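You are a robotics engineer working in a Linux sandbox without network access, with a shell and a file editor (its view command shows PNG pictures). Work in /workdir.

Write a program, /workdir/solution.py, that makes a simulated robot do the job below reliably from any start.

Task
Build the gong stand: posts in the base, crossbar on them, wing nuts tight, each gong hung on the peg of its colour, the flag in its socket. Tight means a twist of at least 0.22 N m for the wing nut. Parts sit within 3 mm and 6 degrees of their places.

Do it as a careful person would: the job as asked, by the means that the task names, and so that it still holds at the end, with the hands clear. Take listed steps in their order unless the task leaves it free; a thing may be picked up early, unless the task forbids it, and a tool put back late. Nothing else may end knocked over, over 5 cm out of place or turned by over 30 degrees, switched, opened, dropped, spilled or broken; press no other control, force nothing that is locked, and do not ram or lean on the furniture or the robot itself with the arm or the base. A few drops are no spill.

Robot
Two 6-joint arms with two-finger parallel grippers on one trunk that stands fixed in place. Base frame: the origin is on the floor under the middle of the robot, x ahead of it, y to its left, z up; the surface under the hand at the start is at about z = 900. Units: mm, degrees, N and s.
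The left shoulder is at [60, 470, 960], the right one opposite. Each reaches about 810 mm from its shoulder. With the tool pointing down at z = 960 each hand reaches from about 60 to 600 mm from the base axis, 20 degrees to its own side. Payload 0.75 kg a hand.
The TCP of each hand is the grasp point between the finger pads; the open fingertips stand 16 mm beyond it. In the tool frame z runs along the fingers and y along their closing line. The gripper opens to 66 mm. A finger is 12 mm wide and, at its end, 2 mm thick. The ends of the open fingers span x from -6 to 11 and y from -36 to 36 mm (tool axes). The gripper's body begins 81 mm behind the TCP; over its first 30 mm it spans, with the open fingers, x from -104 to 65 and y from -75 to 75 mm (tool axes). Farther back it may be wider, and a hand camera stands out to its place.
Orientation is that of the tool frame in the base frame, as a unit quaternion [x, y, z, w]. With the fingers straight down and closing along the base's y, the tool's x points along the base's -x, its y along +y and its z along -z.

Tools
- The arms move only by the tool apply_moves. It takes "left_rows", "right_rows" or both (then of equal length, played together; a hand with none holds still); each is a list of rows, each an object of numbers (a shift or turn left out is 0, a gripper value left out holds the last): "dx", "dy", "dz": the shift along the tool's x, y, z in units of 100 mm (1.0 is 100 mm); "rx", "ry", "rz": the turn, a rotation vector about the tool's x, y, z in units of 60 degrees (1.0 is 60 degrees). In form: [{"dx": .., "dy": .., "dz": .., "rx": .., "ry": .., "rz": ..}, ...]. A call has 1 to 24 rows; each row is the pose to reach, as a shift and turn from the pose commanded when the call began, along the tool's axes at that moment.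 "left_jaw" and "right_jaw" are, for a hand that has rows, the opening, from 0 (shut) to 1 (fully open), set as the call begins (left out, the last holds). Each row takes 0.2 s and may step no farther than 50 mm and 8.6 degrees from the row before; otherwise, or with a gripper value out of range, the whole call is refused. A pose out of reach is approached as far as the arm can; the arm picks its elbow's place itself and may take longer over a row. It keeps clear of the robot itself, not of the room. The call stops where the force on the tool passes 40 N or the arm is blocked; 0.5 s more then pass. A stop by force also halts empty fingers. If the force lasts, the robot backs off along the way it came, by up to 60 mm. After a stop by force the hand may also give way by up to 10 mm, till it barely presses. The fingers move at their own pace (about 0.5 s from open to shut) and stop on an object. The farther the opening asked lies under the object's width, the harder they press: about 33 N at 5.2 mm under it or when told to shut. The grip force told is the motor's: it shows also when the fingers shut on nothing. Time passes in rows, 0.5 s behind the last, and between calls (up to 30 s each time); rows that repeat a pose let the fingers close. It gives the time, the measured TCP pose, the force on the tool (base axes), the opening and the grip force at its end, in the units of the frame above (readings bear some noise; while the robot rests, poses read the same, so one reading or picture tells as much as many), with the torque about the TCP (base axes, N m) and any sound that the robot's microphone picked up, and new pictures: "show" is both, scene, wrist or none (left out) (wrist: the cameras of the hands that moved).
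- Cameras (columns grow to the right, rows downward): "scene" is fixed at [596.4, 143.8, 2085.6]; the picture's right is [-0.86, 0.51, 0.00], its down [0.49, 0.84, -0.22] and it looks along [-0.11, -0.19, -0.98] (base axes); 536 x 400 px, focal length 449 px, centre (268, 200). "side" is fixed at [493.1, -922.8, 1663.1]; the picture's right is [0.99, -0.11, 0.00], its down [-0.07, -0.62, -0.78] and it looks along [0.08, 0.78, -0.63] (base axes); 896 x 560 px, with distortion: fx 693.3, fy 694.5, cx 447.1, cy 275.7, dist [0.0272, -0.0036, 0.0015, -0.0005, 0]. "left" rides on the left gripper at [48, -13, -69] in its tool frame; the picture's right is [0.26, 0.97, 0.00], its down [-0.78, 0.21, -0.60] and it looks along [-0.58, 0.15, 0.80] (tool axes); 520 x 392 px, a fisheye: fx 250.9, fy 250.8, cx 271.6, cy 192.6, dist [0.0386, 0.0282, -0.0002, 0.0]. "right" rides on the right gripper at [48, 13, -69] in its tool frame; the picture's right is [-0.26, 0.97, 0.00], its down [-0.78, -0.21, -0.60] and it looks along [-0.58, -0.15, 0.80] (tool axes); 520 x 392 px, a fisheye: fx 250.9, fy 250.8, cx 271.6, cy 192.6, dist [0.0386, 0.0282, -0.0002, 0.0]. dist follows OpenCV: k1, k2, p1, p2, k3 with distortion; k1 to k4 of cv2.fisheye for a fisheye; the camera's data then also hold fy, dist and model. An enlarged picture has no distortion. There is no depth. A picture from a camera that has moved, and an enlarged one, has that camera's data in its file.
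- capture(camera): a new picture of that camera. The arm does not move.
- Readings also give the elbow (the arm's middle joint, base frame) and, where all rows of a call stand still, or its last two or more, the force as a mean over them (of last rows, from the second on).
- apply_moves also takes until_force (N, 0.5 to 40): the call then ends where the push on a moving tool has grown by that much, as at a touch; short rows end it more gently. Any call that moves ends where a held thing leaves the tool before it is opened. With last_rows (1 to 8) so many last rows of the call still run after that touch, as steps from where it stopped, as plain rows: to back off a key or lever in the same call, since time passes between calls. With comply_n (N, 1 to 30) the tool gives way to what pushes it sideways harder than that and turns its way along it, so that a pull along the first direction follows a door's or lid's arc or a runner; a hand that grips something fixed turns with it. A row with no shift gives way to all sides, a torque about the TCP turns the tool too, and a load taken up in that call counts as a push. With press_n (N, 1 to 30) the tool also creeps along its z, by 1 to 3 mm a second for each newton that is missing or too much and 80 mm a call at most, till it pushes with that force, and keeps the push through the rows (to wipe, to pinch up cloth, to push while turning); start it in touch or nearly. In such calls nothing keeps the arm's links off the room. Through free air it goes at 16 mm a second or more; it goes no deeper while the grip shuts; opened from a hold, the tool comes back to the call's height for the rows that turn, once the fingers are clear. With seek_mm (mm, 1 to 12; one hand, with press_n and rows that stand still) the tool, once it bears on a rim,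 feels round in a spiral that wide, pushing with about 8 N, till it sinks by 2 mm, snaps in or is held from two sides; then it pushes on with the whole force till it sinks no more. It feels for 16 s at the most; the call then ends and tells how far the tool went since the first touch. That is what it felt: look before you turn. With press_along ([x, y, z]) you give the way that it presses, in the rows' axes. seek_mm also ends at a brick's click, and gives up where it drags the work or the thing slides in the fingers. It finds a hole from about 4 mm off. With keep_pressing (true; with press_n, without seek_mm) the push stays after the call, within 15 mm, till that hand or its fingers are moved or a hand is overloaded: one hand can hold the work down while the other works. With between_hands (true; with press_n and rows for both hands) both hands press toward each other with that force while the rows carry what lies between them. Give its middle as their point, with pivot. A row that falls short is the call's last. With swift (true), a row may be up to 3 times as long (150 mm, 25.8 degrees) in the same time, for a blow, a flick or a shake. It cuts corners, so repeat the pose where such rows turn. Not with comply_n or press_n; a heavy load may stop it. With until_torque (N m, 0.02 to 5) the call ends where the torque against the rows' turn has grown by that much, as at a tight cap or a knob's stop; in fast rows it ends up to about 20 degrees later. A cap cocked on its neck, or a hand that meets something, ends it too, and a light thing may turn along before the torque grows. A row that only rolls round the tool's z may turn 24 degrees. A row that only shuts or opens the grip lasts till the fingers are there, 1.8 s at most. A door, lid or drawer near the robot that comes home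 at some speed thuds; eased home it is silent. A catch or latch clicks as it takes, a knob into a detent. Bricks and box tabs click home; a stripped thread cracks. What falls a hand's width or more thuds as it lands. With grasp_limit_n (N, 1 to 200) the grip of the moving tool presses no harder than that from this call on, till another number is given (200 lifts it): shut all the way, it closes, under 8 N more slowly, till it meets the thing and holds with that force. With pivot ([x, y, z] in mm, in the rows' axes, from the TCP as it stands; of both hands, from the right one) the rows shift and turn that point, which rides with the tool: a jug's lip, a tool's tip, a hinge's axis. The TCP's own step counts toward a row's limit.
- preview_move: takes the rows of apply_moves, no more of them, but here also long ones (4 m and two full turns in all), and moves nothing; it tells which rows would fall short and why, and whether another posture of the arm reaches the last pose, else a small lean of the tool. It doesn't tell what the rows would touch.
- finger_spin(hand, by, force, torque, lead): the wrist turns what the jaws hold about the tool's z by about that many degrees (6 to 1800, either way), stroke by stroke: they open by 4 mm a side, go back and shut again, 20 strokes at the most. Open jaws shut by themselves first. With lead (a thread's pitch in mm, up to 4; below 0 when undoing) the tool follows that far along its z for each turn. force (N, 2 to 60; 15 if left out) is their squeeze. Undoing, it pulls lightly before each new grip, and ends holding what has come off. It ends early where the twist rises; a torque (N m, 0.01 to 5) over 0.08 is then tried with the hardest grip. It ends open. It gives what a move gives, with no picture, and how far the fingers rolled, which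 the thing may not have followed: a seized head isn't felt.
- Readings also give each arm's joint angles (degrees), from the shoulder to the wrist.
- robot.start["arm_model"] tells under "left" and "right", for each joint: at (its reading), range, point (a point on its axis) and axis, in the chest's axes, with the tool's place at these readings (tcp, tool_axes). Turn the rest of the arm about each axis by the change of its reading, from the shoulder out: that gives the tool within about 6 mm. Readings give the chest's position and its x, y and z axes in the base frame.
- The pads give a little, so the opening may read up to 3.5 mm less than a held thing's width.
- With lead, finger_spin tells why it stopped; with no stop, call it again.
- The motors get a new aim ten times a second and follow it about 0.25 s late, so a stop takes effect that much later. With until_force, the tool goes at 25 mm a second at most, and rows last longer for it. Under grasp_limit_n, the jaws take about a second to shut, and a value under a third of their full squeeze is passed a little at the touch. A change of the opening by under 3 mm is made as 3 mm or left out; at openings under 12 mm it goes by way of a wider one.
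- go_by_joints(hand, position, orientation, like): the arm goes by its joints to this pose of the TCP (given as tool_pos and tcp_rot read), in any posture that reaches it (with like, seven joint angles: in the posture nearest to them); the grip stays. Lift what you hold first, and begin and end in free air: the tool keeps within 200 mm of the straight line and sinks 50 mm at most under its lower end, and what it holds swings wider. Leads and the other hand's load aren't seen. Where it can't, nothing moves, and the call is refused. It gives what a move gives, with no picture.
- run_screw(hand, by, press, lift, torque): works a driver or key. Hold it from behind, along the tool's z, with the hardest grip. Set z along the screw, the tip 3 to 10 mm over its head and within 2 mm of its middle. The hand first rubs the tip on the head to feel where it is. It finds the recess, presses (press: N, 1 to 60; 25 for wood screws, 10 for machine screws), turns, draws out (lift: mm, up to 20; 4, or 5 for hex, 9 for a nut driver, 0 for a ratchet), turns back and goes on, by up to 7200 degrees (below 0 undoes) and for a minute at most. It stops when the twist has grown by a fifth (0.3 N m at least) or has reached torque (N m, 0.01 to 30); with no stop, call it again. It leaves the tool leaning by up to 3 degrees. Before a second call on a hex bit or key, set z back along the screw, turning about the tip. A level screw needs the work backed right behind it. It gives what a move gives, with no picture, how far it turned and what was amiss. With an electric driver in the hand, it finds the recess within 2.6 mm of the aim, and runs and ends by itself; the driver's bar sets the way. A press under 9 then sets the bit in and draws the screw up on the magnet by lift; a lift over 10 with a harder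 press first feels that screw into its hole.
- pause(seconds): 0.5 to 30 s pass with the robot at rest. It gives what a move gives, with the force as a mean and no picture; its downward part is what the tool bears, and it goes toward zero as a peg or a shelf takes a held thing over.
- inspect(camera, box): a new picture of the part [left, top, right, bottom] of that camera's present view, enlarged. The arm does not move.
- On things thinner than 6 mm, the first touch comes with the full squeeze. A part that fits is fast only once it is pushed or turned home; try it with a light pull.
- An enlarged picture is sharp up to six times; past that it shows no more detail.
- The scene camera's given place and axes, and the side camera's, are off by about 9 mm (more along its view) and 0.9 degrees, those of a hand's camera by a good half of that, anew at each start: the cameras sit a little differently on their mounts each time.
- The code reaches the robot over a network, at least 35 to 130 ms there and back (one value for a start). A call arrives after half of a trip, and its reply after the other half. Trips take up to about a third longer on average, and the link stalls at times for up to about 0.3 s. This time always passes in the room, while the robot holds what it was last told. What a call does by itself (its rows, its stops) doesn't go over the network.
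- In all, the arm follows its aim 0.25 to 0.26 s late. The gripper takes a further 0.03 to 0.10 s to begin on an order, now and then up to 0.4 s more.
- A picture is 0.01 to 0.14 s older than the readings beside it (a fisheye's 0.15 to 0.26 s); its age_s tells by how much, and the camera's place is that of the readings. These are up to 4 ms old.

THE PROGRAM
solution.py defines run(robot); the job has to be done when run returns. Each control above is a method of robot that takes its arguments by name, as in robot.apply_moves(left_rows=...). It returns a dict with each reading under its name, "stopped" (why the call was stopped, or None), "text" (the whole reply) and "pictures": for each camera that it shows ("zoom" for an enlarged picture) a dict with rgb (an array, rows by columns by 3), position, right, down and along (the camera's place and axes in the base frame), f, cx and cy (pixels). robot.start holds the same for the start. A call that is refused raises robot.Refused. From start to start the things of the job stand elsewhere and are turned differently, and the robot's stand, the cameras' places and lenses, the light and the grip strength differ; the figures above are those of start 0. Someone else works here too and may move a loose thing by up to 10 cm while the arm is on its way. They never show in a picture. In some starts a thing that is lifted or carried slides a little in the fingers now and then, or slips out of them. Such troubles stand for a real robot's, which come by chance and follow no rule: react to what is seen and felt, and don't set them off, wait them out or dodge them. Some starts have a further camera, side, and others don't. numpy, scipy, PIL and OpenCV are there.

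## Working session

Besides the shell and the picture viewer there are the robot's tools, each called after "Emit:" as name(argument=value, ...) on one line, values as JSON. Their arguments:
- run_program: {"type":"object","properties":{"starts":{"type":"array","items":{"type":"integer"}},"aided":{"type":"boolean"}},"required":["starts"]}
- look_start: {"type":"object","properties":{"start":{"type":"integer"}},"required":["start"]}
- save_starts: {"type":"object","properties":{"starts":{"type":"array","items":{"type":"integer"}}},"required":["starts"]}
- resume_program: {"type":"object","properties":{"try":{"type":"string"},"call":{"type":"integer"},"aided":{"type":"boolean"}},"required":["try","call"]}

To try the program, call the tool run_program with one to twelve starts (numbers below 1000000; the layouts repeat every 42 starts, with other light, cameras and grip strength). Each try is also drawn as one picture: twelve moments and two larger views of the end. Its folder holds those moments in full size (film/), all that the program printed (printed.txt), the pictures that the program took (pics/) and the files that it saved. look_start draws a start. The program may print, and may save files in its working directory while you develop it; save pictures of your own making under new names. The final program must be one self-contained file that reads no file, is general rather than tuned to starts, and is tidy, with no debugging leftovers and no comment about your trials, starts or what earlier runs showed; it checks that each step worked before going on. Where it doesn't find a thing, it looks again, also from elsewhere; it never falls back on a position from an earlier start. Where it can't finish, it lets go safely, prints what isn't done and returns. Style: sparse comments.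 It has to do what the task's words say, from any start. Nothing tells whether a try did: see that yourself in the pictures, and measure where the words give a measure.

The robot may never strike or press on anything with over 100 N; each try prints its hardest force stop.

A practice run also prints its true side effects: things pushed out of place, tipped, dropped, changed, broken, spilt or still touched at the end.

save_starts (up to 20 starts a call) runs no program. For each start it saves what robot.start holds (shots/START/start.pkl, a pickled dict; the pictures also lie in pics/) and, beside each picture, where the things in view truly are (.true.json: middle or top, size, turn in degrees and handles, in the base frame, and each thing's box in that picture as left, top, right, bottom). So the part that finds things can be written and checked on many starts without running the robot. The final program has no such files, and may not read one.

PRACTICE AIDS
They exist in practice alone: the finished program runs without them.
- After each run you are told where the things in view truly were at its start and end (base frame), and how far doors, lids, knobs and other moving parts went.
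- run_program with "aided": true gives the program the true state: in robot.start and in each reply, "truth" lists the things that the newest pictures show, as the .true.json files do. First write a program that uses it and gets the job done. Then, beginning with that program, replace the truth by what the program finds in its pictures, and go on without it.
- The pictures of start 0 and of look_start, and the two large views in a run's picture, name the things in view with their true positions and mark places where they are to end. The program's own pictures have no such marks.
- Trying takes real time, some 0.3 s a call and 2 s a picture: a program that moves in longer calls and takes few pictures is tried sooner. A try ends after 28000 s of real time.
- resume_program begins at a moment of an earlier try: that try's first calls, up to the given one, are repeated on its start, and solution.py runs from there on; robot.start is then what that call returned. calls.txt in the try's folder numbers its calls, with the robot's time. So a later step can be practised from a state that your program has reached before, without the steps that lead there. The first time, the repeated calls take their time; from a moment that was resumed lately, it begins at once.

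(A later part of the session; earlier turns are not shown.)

Emit:
run_program(starts=[300,301,302,303,304,305,306,307])

```text
start 300: the program ran to its end; ended at 1800 s after 1048 calls; force stops 0; side effects: none; picture: runs/054_start300/film.png
truly, at the start (base frame, mm): gong stand base middle [565.0, 10.0, 917.0], turned -90.0 degrees; square post middle [561.0, -251.0, 974.0], turned -108.0 degrees; square post middle [546.0, -299.0, 974.0], turned -108.0 degrees; white gong middle [479.0, 326.0, 942.0], turned -115.0 degrees; yellow gong middle [524.0, 241.0, 940.0], turned -115.0 degrees; orange gong middle [573.0, 346.0, 938.0], turned -115.0 degrees; red gong middle [504.0, 378.0, 936.0], turned -115.0 degrees; green gong middle [548.0, 294.0, 935.0], turned -115.0 degrees; blue gong middle [455.0, 273.0, 933.0], turned -115.0 degrees; crossbar middle [453.0, 11.0, 914.0], turned 86.0 degrees; wind flag middle [526.0, -362.0, 942.0], turned -108.0 degrees; wing nut middle [450.0, -384.0, 908.0], turned -131.0 degrees; wing nut middle [464.0, -316.0, 908.0], turned -39.0 degrees; empty rifle magazine middle [675.0, 685.0, 927.0], turned -78.0 degrees
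truly, at the end (base frame, mm): gong stand base middle [498.0, 3.0, 917.0], turned -95.0 degrees; square post middle [509.0, 138.0, 977.0], turned 83.0 degrees; square post middle [487.0, -132.0, 977.0], turned 173.0 degrees; white gong middle [481.0, 106.0, 1003.0], turned -95.0 degrees; yellow gong middle [477.0, 59.0, 1005.0], turned -94.0 degrees; orange gong middle [475.0, 16.0, 1007.0], turned -94.0 degrees; red gong middle [471.0, -23.0, 1009.0], turned -94.0 degrees; green gong middle [468.0, -61.0, 1011.0], turned -95.0 degrees; blue gong middle [465.0, -98.0, 1012.0], turned 85.0 degrees; crossbar middle [484.0, 4.0, 1034.0], turned -95.0 degrees; wind flag middle [497.0, -13.0, 1071.0], turned -94.0 degrees; wing nut middle [487.0, -132.0, 1045.0], turned 116.0 degrees; wing nut middle [509.0, 138.0, 1045.0], turned 67.0 degrees; slotted gong holder middle [514.0, 310.0, 908.0], turned -115.0 degrees; post holder middle [546.0, -299.0, 912.0], turned -108.0 degrees; hex key middle [675.0, 580.0, 902.0], turned -70.0 degrees
truly, parts that move: top store unit drawer slides from 0 (shut) to 475 (open) mm: 0 at the start, 0 to 0 on the way, 0 at the end
The gong stand is built.

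start 301: the program ran to its end; ended at 1740 s after 1038 calls; force stops 0; side effects: none; picture: runs/054_start301/film.png
truly, at the start (base frame, mm): gong stand base middle [541.0, 8.0, 917.0], turned -93.0 degrees; square post middle [530.0, -251.0, 974.0], turned -65.0 degrees; square post middle [552.0, -296.0, 974.0], turned -65.0 degrees; white gong middle [495.0, 313.0, 942.0], turned -95.0 degrees; yellow gong middle [566.0, 248.0, 940.0], turned -95.0 degrees; orange gong middle [576.0, 363.0, 938.0], turned -95.0 degrees; red gong middle [501.0, 370.0, 936.0], turned -95.0 degrees; green gong middle [571.0, 306.0, 935.0], turned -95.0 degrees; blue gong middle [490.0, 255.0, 933.0], turned -95.0 degrees; crossbar middle [452.0, 10.0, 914.0], turned -90.0 degrees; wind flag middle [580.0, -356.0, 942.0], turned -65.0 degrees; wing nut middle [416.0, -196.0, 908.0], turned -168.0 degrees; wing nut middle [392.0, -102.0, 908.0], turned 74.0 degrees; post holder middle [552.0, -296.0, 912.0], turned -65.0 degrees; empty rifle magazine middle [675.0, 685.0, 927.0], turned -78.0 degrees
truly, at the end (base frame, mm): gong stand base middle [509.0, 7.0, 917.0], turned -92.0 degrees; square post middle [514.0, 142.0, 977.0], turned 176.0 degrees; square post middle [504.0, -128.0, 977.0], turned -4.0 degrees; white gong middle [488.0, 110.0, 1003.0], turned -92.0 degrees; yellow gong middle [486.0, 63.0, 1005.0], turned -92.0 degrees; orange gong middle [485.0, 20.0, 1007.0], turned -92.0 degrees; red gong middle [484.0, -20.0, 1009.0], turned -91.0 degrees; green gong middle [482.0, -58.0, 1011.0], turned -91.0 degrees; blue gong middle [482.0, -95.0, 1012.0], turned 88.0 degrees; crossbar middle [496.0, 8.0, 1034.0], turned -92.0 degrees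; wind flag middle [508.0, -8.0, 1071.0], turned -91.0 degrees; wing nut middle [504.0, -128.0, 1045.0], turned 163.0 degrees; wing nut middle [514.0, 142.0, 1045.0], turned 86.0 degrees; slotted gong holder middle [533.0, 310.0, 908.0], turned -95.0 degrees; post holder middle [552.0, -296.0, 912.0], turned -64.0 degrees; hex key middle [675.0, 580.0, 902.0], turned -70.0 degrees
truly, parts that move: top store unit drawer slides from 0 (shut) to 475 (open) mm: 0 at the start, 0 to 0 on the way, 0 at the end
The gong stand is built.

start 302: the program ran to its end; ended at 1701 s after 1007 calls; force stops 0; side effects: none; picture: runs/054_start302/film.png
truly, at the start (base frame, mm): gong stand base middle [424.0, -53.0, 917.0], turned -88.0 degrees; square post middle [412.0, -309.0, 974.0], turned -88.0 degrees; square post middle [413.0, -359.0, 974.0], turned -88.0 degrees; white gong middle [338.0, 289.0, 942.0], turned -110.0 degrees; yellow gong middle [390.0, 209.0, 940.0], turned -110.0 degrees; orange gong middle [429.0, 318.0, 938.0], turned -110.0 degrees; red gong middle [357.0, 344.0, 936.0], turned -110.0 degrees; green gong middle [409.0, 263.0, 935.0], turned -110.0 degrees; blue gong middle [318.0, 234.0, 933.0], turned -110.0 degrees; crossbar middle [299.0, -89.0, 914.0], turned 77.0 degrees; wind flag middle [416.0, -426.0, 942.0], turned -88.0 degrees; wing nut middle [277.0, -283.0, 908.0], turned -66.0 degrees; wing nut middle [481.0, -297.0, 908.0], turned -46.0 degrees; slotted gong holder middle [373.0, 276.0, 908.0], turned -110.0 degrees; wax tin lid middle [525.0, -170.0, 919.0], turned -90.0 degrees; paste wax tin middle [525.0, -170.0, 910.0], turned -90.0 degrees
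truly, at the end (base frame, mm): gong stand base middle [424.0, -53.0, 917.0], turned -88.0 degrees; square post middle [418.0, 82.0, 977.0], turned 0.0 degrees; square post middle [429.0, -188.0, 977.0], turned -90.0 degrees; white gong middle [394.0, 48.0, 1003.0], turned -87.0 degrees; yellow gong middle [398.0, 1.0, 1005.0], turned -88.0 degrees; orange gong middle [399.0, -42.0, 1007.0], turned -88.0 degrees; red gong middle [401.0, -82.0, 1009.0], turned -88.0 degrees; green gong middle [403.0, -119.0, 1011.0], turned -88.0 degrees; blue gong middle [404.0, -157.0, 1012.0], turned 92.0 degrees; crossbar middle [411.0, -53.0, 1034.0], turned -88.0 degrees; wind flag middle [424.0, -70.0, 1070.0], turned -88.0 degrees; wing nut middle [418.0, 82.0, 1045.0], turned 90.0 degrees; wing nut middle [429.0, -188.0, 1045.0], turned 148.0 degrees; post holder middle [412.0, -359.0, 912.0], turned -88.0 degrees; empty rifle magazine middle [525.0, 635.0, 927.0], turned -78.0 degrees; hex key middle [525.0, 530.0, 902.0], turned -70.0 degrees
truly, parts that move: kitchen scale tare button slides from 0 (shut) to 2 (open) mm: -0 at the start, -0 to -0 on the way, -0 at the end
The gong stand is built.

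start 303: the program ran to its end; ended at 1887 s after 1105 calls; force stops 0; side effects: none; picture: runs/054_start303/film.png
truly, at the start (base frame, mm): gong stand base middle [510.0, -7.0, 917.0], turned -90.0 degrees; square post middle [519.0, -201.0, 974.0], turned -90.0 degrees; square post middle [519.0, -251.0, 974.0], turned -90.0 degrees; white gong middle [401.0, 327.0, 942.0], turned -106.0 degrees; yellow gong middle [458.0, 250.0, 940.0], turned -106.0 degrees; orange gong middle [490.0, 362.0, 938.0], turned -106.0 degrees; red gong middle [417.0, 383.0, 936.0], turned -106.0 degrees; green gong middle [474.0, 306.0, 935.0], turned -106.0 degrees; blue gong middle [385.0, 272.0, 933.0], turned -106.0 degrees; crossbar middle [402.0, 37.0, 914.0], turned -97.0 degrees; wind flag middle [518.0, -318.0, 942.0], turned -90.0 degrees; wing nut middle [584.0, -315.0, 908.0], turned -88.0 degrees; wing nut middle [445.0, -264.0, 908.0], turned 84.0 degrees; slotted gong holder middle [437.0, 317.0, 908.0], turned -106.0 degrees; post holder middle [519.0, -251.0, 912.0], turned -90.0 degrees; wax tin lid middle [625.0, -120.0, 919.0], turned -90.0 degrees
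truly, at the end (base frame, mm): gong stand base middle [501.0, -5.0, 917.0], turned -87.0 degrees; square post middle [494.0, 130.0, 977.0], turned 1.0 degrees; square post middle [509.0, -140.0, 977.0], turned -179.0 degrees; white gong middle [471.0, 95.0, 1003.0], turned -86.0 degrees; yellow gong middle [473.0, 48.0, 1005.0], turned -86.0 degrees; orange gong middle [476.0, 5.0, 1007.0], turned -87.0 degrees; red gong middle [478.0, -34.0, 1009.0], turned 93.0 degrees; green gong middle [481.0, -73.0, 1011.0], turned 96.0 degrees; blue gong middle [483.0, -109.0, 1012.0], turned 93.0 degrees; crossbar middle [488.0, -6.0, 1034.0], turned -87.0 degrees; wind flag middle [499.0, -23.0, 1070.0], turned -97.0 degrees; wing nut middle [509.0, -140.0, 1045.0], turned 168.0 degrees; wing nut middle [493.0, 130.0, 1045.0], turned 103.0 degrees; slotted gong holder middle [436.0, 317.0, 908.0], turned -106.0 degrees; hex key middle [625.0, 580.0, 902.0], turned -70.0 degrees; empty rifle magazine middle [625.0, 685.0, 927.0], turned -78.0 degrees
truly, parts that move: top store unit drawer slides from 0 (shut) to 475 (open) mm: 0 at the start, 0 to 0 on the way, 0 at the end
The gong stand is built.

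start 304: the program ran to its end; ended at 1779 s after 1099 calls; force stops 0; side effects: none; picture: runs/054_start304/film.png
truly, at the start (base frame, mm): gong stand base middle [390.0, -102.0, 917.0], turned -87.0 degrees; square post middle [378.0, -315.0, 974.0], turned -91.0 degrees; square post middle [377.0, -365.0, 974.0], turned -91.0 degrees; white gong middle [342.0, 191.0, 942.0], turned -92.0 degrees; yellow gong middle [416.0, 131.0, 940.0], turned -92.0 degrees; orange gong middle [419.0, 247.0, 938.0], turned -92.0 degrees; red gong middle [343.0, 249.0, 936.0], turned -92.0 degrees; green gong middle [418.0, 189.0, 935.0], turned -92.0 degrees; blue gong middle [340.0, 133.0, 933.0], turned -92.0 degrees; crossbar middle [273.0, -101.0, 914.0], turned -87.0 degrees; wind flag middle [376.0, -431.0, 942.0], turned -91.0 degrees; wing nut middle [314.0, -421.0, 908.0], turned 101.0 degrees; wing nut middle [323.0, -310.0, 908.0], turned -101.0 degrees; slotted gong holder middle [380.0, 190.0, 908.0], turned -92.0 degrees; post holder middle [377.0, -365.0, 912.0], turned -91.0 degrees; wax tin lid middle [525.0, -220.0, 919.0], turned -90.0 degrees
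truly, at the end (base frame, mm): gong stand base middle [391.0, -102.0, 917.0], turned -87.0 degrees; square post middle [383.0, 33.0, 977.0], turned -90.0 degrees; square post middle [398.0, -236.0, 977.0], turned 0.0 degrees; white gong middle [361.0, -1.0, 1003.0], turned -87.0 degrees; yellow gong middle [362.0, -48.0, 1005.0], turned -87.0 degrees; orange gong middle [365.0, -90.0, 1007.0], turned -86.0 degrees; red gong middle [368.0, -131.0, 1009.0], turned 93.0 degrees; green gong middle [369.0, -169.0, 1011.0], turned 93.0 degrees; blue gong middle [372.0, -205.0, 1012.0], turned 93.0 degrees; crossbar middle [377.0, -102.0, 1034.0], turned -87.0 degrees; wind flag middle [391.0, -116.0, 1071.0], turned -87.0 degrees; wing nut middle [398.0, -236.0, 1045.0], turned 150.0 degrees; wing nut middle [383.0, 33.0, 1045.0], turned 75.0 degrees; post holder middle [377.0, -366.0, 912.0], turned -91.0 degrees; empty rifle magazine middle [525.0, 585.0, 927.0], turned -78.0 degrees; hex key middle [525.0, 480.0, 902.0], turned -70.0 degrees
truly, parts that move: top store unit drawer slides from 0 (shut) to 475 (open) mm: 0 at the start, 0 to 0 on the way, 0 at the end
The gong stand is built.

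start 305: the program ran to its end; ended at 1481 s after 894 calls; force stops 0; side effects: none; picture: runs/054_start305/film.png
truly, at the start (base frame, mm): gong stand base middle [473.0, 51.0, 917.0], turned -87.0 degrees; square post middle [456.0, -145.0, 974.0], turned -84.0 degrees; square post middle [461.0, -195.0, 974.0], turned -84.0 degrees; white gong middle [383.0, 319.0, 942.0], turned -63.0 degrees; yellow gong middle [477.0, 302.0, 940.0], turned -63.0 degrees; orange gong middle [425.0, 405.0, 938.0], turned -63.0 degrees; red gong middle [357.0, 371.0, 936.0], turned -63.0 degrees; green gong middle [451.0, 354.0, 935.0], turned -63.0 degrees; blue gong middle [410.0, 268.0, 933.0], turned -63.0 degrees; crossbar middle [352.0, 60.0, 914.0], turned -90.0 degrees; wind flag middle [468.0, -261.0, 942.0], turned -84.0 degrees; wing nut middle [473.0, -330.0, 908.0], turned -22.0 degrees; wing nut middle [390.0, -179.0, 908.0], turned 3.0 degrees; slotted gong holder middle [417.0, 337.0, 908.0], turned -63.0 degrees; rifle scope middle [625.0, 192.0, 929.0], turned -88.0 degrees; scope ring nut middle [655.0, 295.0, 903.0], turned -110.0 degrees
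truly, at the end (base frame, mm): gong stand base middle [461.0, 47.0, 917.0], turned -92.0 degrees; square post middle [465.0, 182.0, 977.0], turned -5.0 degrees; square post middle [456.0, -88.0, 977.0], turned 176.0 degrees; white gong middle [439.0, 151.0, 1003.0], turned -92.0 degrees; yellow gong middle [438.0, 104.0, 1005.0], turned 88.0 degrees; orange gong middle [437.0, 61.0, 1007.0], turned -91.0 degrees; red gong middle [435.0, 21.0, 1009.0], turned -92.0 degrees; green gong middle [435.0, -17.0, 1011.0], turned -92.0 degrees; blue gong middle [434.0, -54.0, 1012.0], turned -91.0 degrees; crossbar middle [448.0, 48.0, 1034.0], turned -92.0 degrees; wind flag middle [460.0, 33.0, 1071.0], turned -92.0 degrees; wing nut middle [456.0, -88.0, 1045.0], turned 69.0 degrees; wing nut middle [465.0, 182.0, 1045.0], turned 107.0 degrees; slotted gong holder middle [416.0, 336.0, 908.0], turned -63.0 degrees; hex key middle [575.0, 630.0, 902.0], turned -70.0 degrees; empty rifle magazine middle [575.0, 735.0, 927.0], turned -78.0 degrees
truly, parts that move: kitchen scale tare button slides from 0 (shut) to 2 (open) mm: -0 at the start, -0 to -0 on the way, -0 at the end; top store unit drawer slides from 0 (shut) to 475 (open) mm: 0 at the start, 0 to 0 on the way, 0 at the end
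The gong stand is built.

start 306: the program ran to its end; ended at 1701 s after 1007 calls; force stops 0; side effects: none; picture: runs/054_start306/film.png
truly, at the start (base frame, mm): gong stand base middle [443.0, 14.0, 917.0], turned -89.0 degrees; square post middle [379.0, -250.0, 974.0], turned -96.0 degrees; square post middle [374.0, -300.0, 974.0], turned -96.0 degrees; white gong middle [374.0, 294.0, 942.0], turned -98.0 degrees; yellow gong middle [440.0, 226.0, 940.0], turned -98.0 degrees; orange gong middle [457.0, 341.0, 938.0], turned -98.0 degrees; red gong middle [382.0, 352.0, 936.0], turned -98.0 degrees; green gong middle [449.0, 283.0, 935.0], turned -98.0 degrees; blue gong middle [365.0, 237.0, 933.0], turned -98.0 degrees; crossbar middle [337.0, 19.0, 914.0], turned -85.0 degrees; wind flag middle [367.0, -366.0, 942.0], turned -96.0 degrees; wing nut middle [288.0, -226.0, 908.0], turned -85.0 degrees; wing nut middle [513.0, -188.0, 908.0], turned 15.0 degrees; slotted gong holder middle [411.0, 289.0, 908.0], turned -98.0 degrees; post holder middle [374.0, -300.0, 912.0], turned -96.0 degrees; wax tin lid middle [575.0, -120.0, 919.0], turned -90.0 degrees
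truly, at the end (base frame, mm): gong stand base middle [443.0, 14.0, 917.0], turned -89.0 degrees; square post middle [440.0, 149.0, 977.0], turned -2.0 degrees; square post middle [446.0, -121.0, 977.0], turned -92.0 degrees; white gong middle [417.0, 117.0, 1003.0], turned -88.0 degrees; yellow gong middle [417.0, 69.0, 1005.0], turned -89.0 degrees; orange gong middle [419.0, 27.0, 1007.0], turned -88.0 degrees; red gong middle [420.0, -14.0, 1009.0], turned -89.0 degrees; green gong middle [420.0, -51.0, 1011.0], turned -88.0 degrees; blue gong middle [422.0, -88.0, 1012.0], turned 91.0 degrees; crossbar middle [430.0, 15.0, 1034.0], turned -89.0 degrees; wind flag middle [444.0, -3.0, 1070.0], turned -88.0 degrees; wing nut middle [446.0, -121.0, 1045.0], turned 149.0 degrees; wing nut middle [440.0, 149.0, 1045.0], turned 87.0 degrees; post holder middle [373.0, -300.0, 912.0], turned -95.0 degrees; hex key middle [575.0, 580.0, 902.0], turned -70.0 degrees; slotted gong holder middle [408.0, 291.0, 908.0], turned -98.0 degrees
The gong stand is built.

start 307: the program ran to its end; ended at 2841 s after 1093 calls; force stops 0; side effects: gong nut1 on the floor; picture: runs/054_start307/film.png
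truly, at the start (base frame, mm): gong stand base middle [454.0, -89.0, 917.0], turned -90.0 degrees; square post middle [388.0, -352.0, 974.0], turned -87.0 degrees; square post middle [391.0, -402.0, 974.0], turned -87.0 degrees; white gong middle [381.0, 174.0, 942.0], turned -84.0 degrees; yellow gong middle [463.0, 125.0, 940.0], turned -84.0 degrees; orange gong middle [450.0, 240.0, 938.0], turned -84.0 degrees; red gong middle [375.0, 232.0, 936.0], turned -84.0 degrees; green gong middle [457.0, 182.0, 935.0], turned -84.0 degrees; blue gong middle [387.0, 117.0, 933.0], turned -84.0 degrees; crossbar middle [348.0, -86.0, 914.0], turned -96.0 degrees; wind flag middle [395.0, -468.0, 942.0], turned -87.0 degrees; wing nut middle [301.0, -288.0, 908.0], turned -111.0 degrees; wing nut middle [464.0, -303.0, 908.0], turned -116.0 degrees; slotted gong holder middle [419.0, 178.0, 908.0], turned -84.0 degrees; post holder middle [391.0, -402.0, 912.0], turned -87.0 degrees; wax tin lid middle [575.0, -220.0, 919.0], turned -90.0 degrees
truly, at the end (base frame, mm): gong stand base middle [454.0, -89.0, 917.0], turned -90.0 degrees; square post middle [453.0, 45.0, 977.0], turned 91.0 degrees; square post middle [455.0, -224.0, 977.0], turned -90.0 degrees; white gong middle [381.0, 174.0, 942.0], turned -84.0 degrees; yellow gong middle [463.0, 125.0, 940.0], turned -84.0 degrees; orange gong middle [450.0, 240.0, 938.0], turned -84.0 degrees; red gong middle [375.0, 232.0, 936.0], turned -84.0 degrees; green gong middle [457.0, 182.0, 935.0], turned -84.0 degrees; blue gong middle [387.0, 117.0, 933.0], turned -84.0 degrees; crossbar middle [441.0, -89.0, 1034.0], turned -90.0 degrees; wind flag middle [395.0, -468.0, 942.0], turned -87.0 degrees; wing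 nut middle [453.0, 46.0, 1051.0], turned 91.0 degrees; wing nut middle [-653.0, -595.0, 8.0], turned 49.0 degrees; post holder middle [391.0, -402.0, 912.0], turned -87.0 degrees; empty rifle magazine middle [575.0, 585.0, 927.0], turned -78.0 degrees; hex key middle [575.0, 480.0, 902.0], turned -70.0 degrees
truly, parts that move: top store unit drawer slides from 0 (shut) to 475 (open) mm: 0 at the start, 0 to 0 on the way, 0 at the end
Gave up: the wing nut is nowhere to be seen.
Not done: a wing nut on its stud, a wing nut tight, a wing nut tight, the red gong on its peg, the white gong on its peg, the blue gong on its peg, the orange gong on its peg, the green gong on its peg, the yellow gong on its peg, the flag in its socket.
```

```bash
cd /workdir; cmp solution.py final_054.py && echo same; wc -l runs/054_start307/calls.txt; head -5 runs/054_start307/calls.txt | cut -c1-200; grep -n -i "thud\|leaves\|left the\|slip" runs/054_start307/calls.txt | head -20 | cut -c1-250
```

```text
same
1093 runs/054_start307/calls.txt
1 2.1 s go_by_joints
2 3.0 s go_by_joints
3 8.4 s apply_moves
4 10.6 s apply_moves
5 16.1 s apply_moves
```

View /workdir/runs/054_start307/film.png

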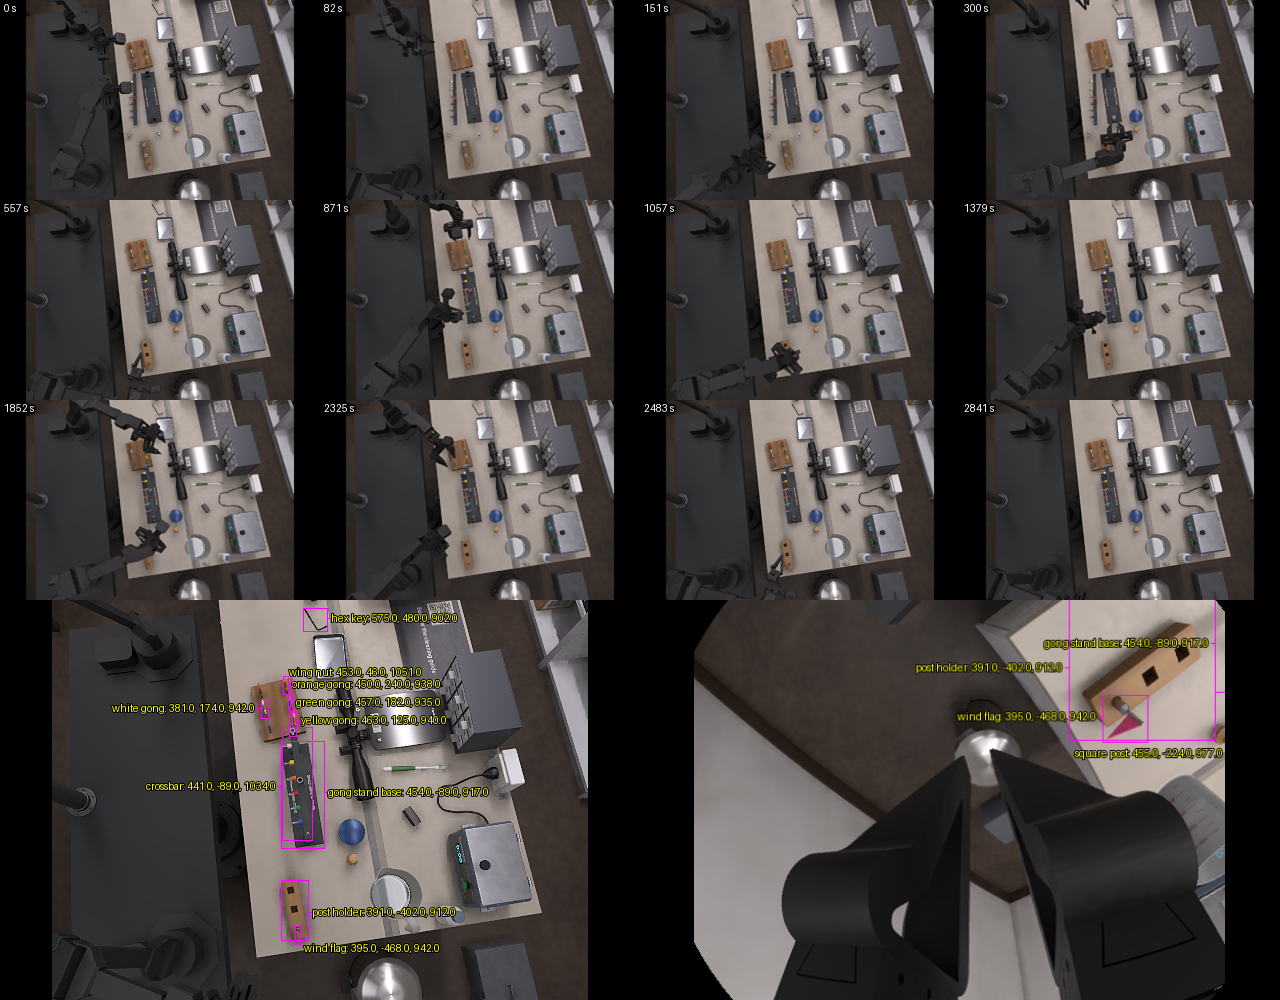

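```bash
cd /workdir/runs/054_start307; ls | head -20; ls pics | wc -l; ls pics | sed -n '1,6p'; awk '{print $1,$2,$4}' calls.txt | sed -n '230,420p' | tr '\n' ';' | sed 's/apply_moves/m/g; s/go_by_joints/J/g; s/inspect/i/g; s/capture/c/g' | fold -w 200
```

```text
calls.txt
film
film.png
pics
printed.txt
solution.py
952
000_left.json
000_left.png
000_right.json
000_right.png
000_scene.json
000_scene.png
230 411.1 i;231 415.9 m;232 416.0 i;233 416.3 i;234 418.1 m;235 418.2 i;236 418.6 i;237 419.9 m;238 420.9 m;239 421.9 m;240 422.9 m;241 424.0 m;242 425.0 m;243 426.0 m;244 427.1 m;245 428.1 m;246 429.
5 m;247 429.5 i;248 430.1 i;249 431.8 m;250 432.8 m;251 434.4 m;252 436.0 m;253 436.1 i;254 436.5 i;255 441.5 m;256 450.6 m;257 453.9 m;258 453.9 i;259 455.2 m;260 455.3 i;261 457.1 m;262 458.1 m;263 
459.1 m;264 460.1 m;265 461.1 m;266 462.7 m;267 464.7 m;268 464.8 i;269 465.1 i;270 465.3 i;271 465.6 i;272 466.7 m;273 468.3 m;274 469.7 m;275 474.3 m;276 479.7 m;277 483.1 m;278 483.2 c;279 483.7 i;
280 483.9 i;281 484.1 i;282 484.3 i;283 484.6 i;284 484.8 i;285 485.0 i;286 485.2 i;287 490.9 m;288 491.0 i;289 496.6 m;290 498.6 m;291 498.7 i;292 510.0 m;293 510.1 i;294 515.3 m;295 520.8 m;296 522.
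4 m;297 522.5 i;298 523.8 m;299 523.9 i;300 525.7 m;301 526.7 m;302 527.7 m;303 528.7 m;304 530.3 m;305 532.3 m;306 532.4 i;307 541.0 m;308 542.6 m;309 544.0 m;310 549.5 m;311 551.5 m;312 551.6 i;313 
555.3 m;314 555.4 i;315 556.7 i;316 557.4 c;317 557.7 i;318 558.0 i;319 558.2 i;320 558.4 i;321 558.6 i;322 558.9 i;323 559.0 i;324 559.2 i;325 564.6 m;326 564.7 i;327 569.0 m;328 570.5 J;329 574.3 m;
330 574.4 i;331 580.7 m;332 580.8 i;333 586.1 m;334 587.5 J;335 591.7 m;336 591.8 i;337 599.3 m;338 599.4 i;339 604.1 m;340 604.2 i;341 610.8 m;342 610.8 i;343 616.5 m;344 617.7 m;345 617.8 i;346 624.
1 m;347 624.2 c;348 629.6 m;349 629.7 i;350 635.3 m;351 636.9 m;352 637.0 i;353 643.3 m;354 643.4 i;355 648.7 m;356 648.8 i;357 658.0 m;358 658.1 c;359 664.7 m;360 664.8 i;361 670.5 m;362 672.3 m;363 
672.4 i;364 679.1 m;365 679.2 i;366 683.4 m;367 683.5 i;368 692.4 m;369 692.5 c;370 700.4 m;371 703.4 m;372 703.5 i;373 709.3 m;374 711.3 m;375 711.4 i;376 721.3 m;377 723.7 m;378 723.8 i;379 730.0 m;
380 733.2 m;381 733.3 i;382 742.5 m;383 742.6 c;384 749.0 m;385 749.0 i;386 754.7 m;387 757.3 m;388 757.4 i;389 765.3 m;390 765.4 i;391 771.0 m;392 773.9 m;393 773.9 i;394 784.5 m;395 785.9 m;396 786.
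0 c;397 791.0 m;398 791.1 i;399 796.9 m;400 797.7 m;401 797.8 i;402 805.1 m;403 805.2 i;404 810.9 m;405 813.1 m;406 813.2 i;407 822.0 m;408 822.1 c;409 827.3 m;410 827.4 i;411 833.0 m;412 834.0 m;413 
834.1 i;414 842.4 m;415 842.5 i;416 846.6 m;417 846.7 i;418 852.8 m;419 852.9 c;420 857.1 m;
```

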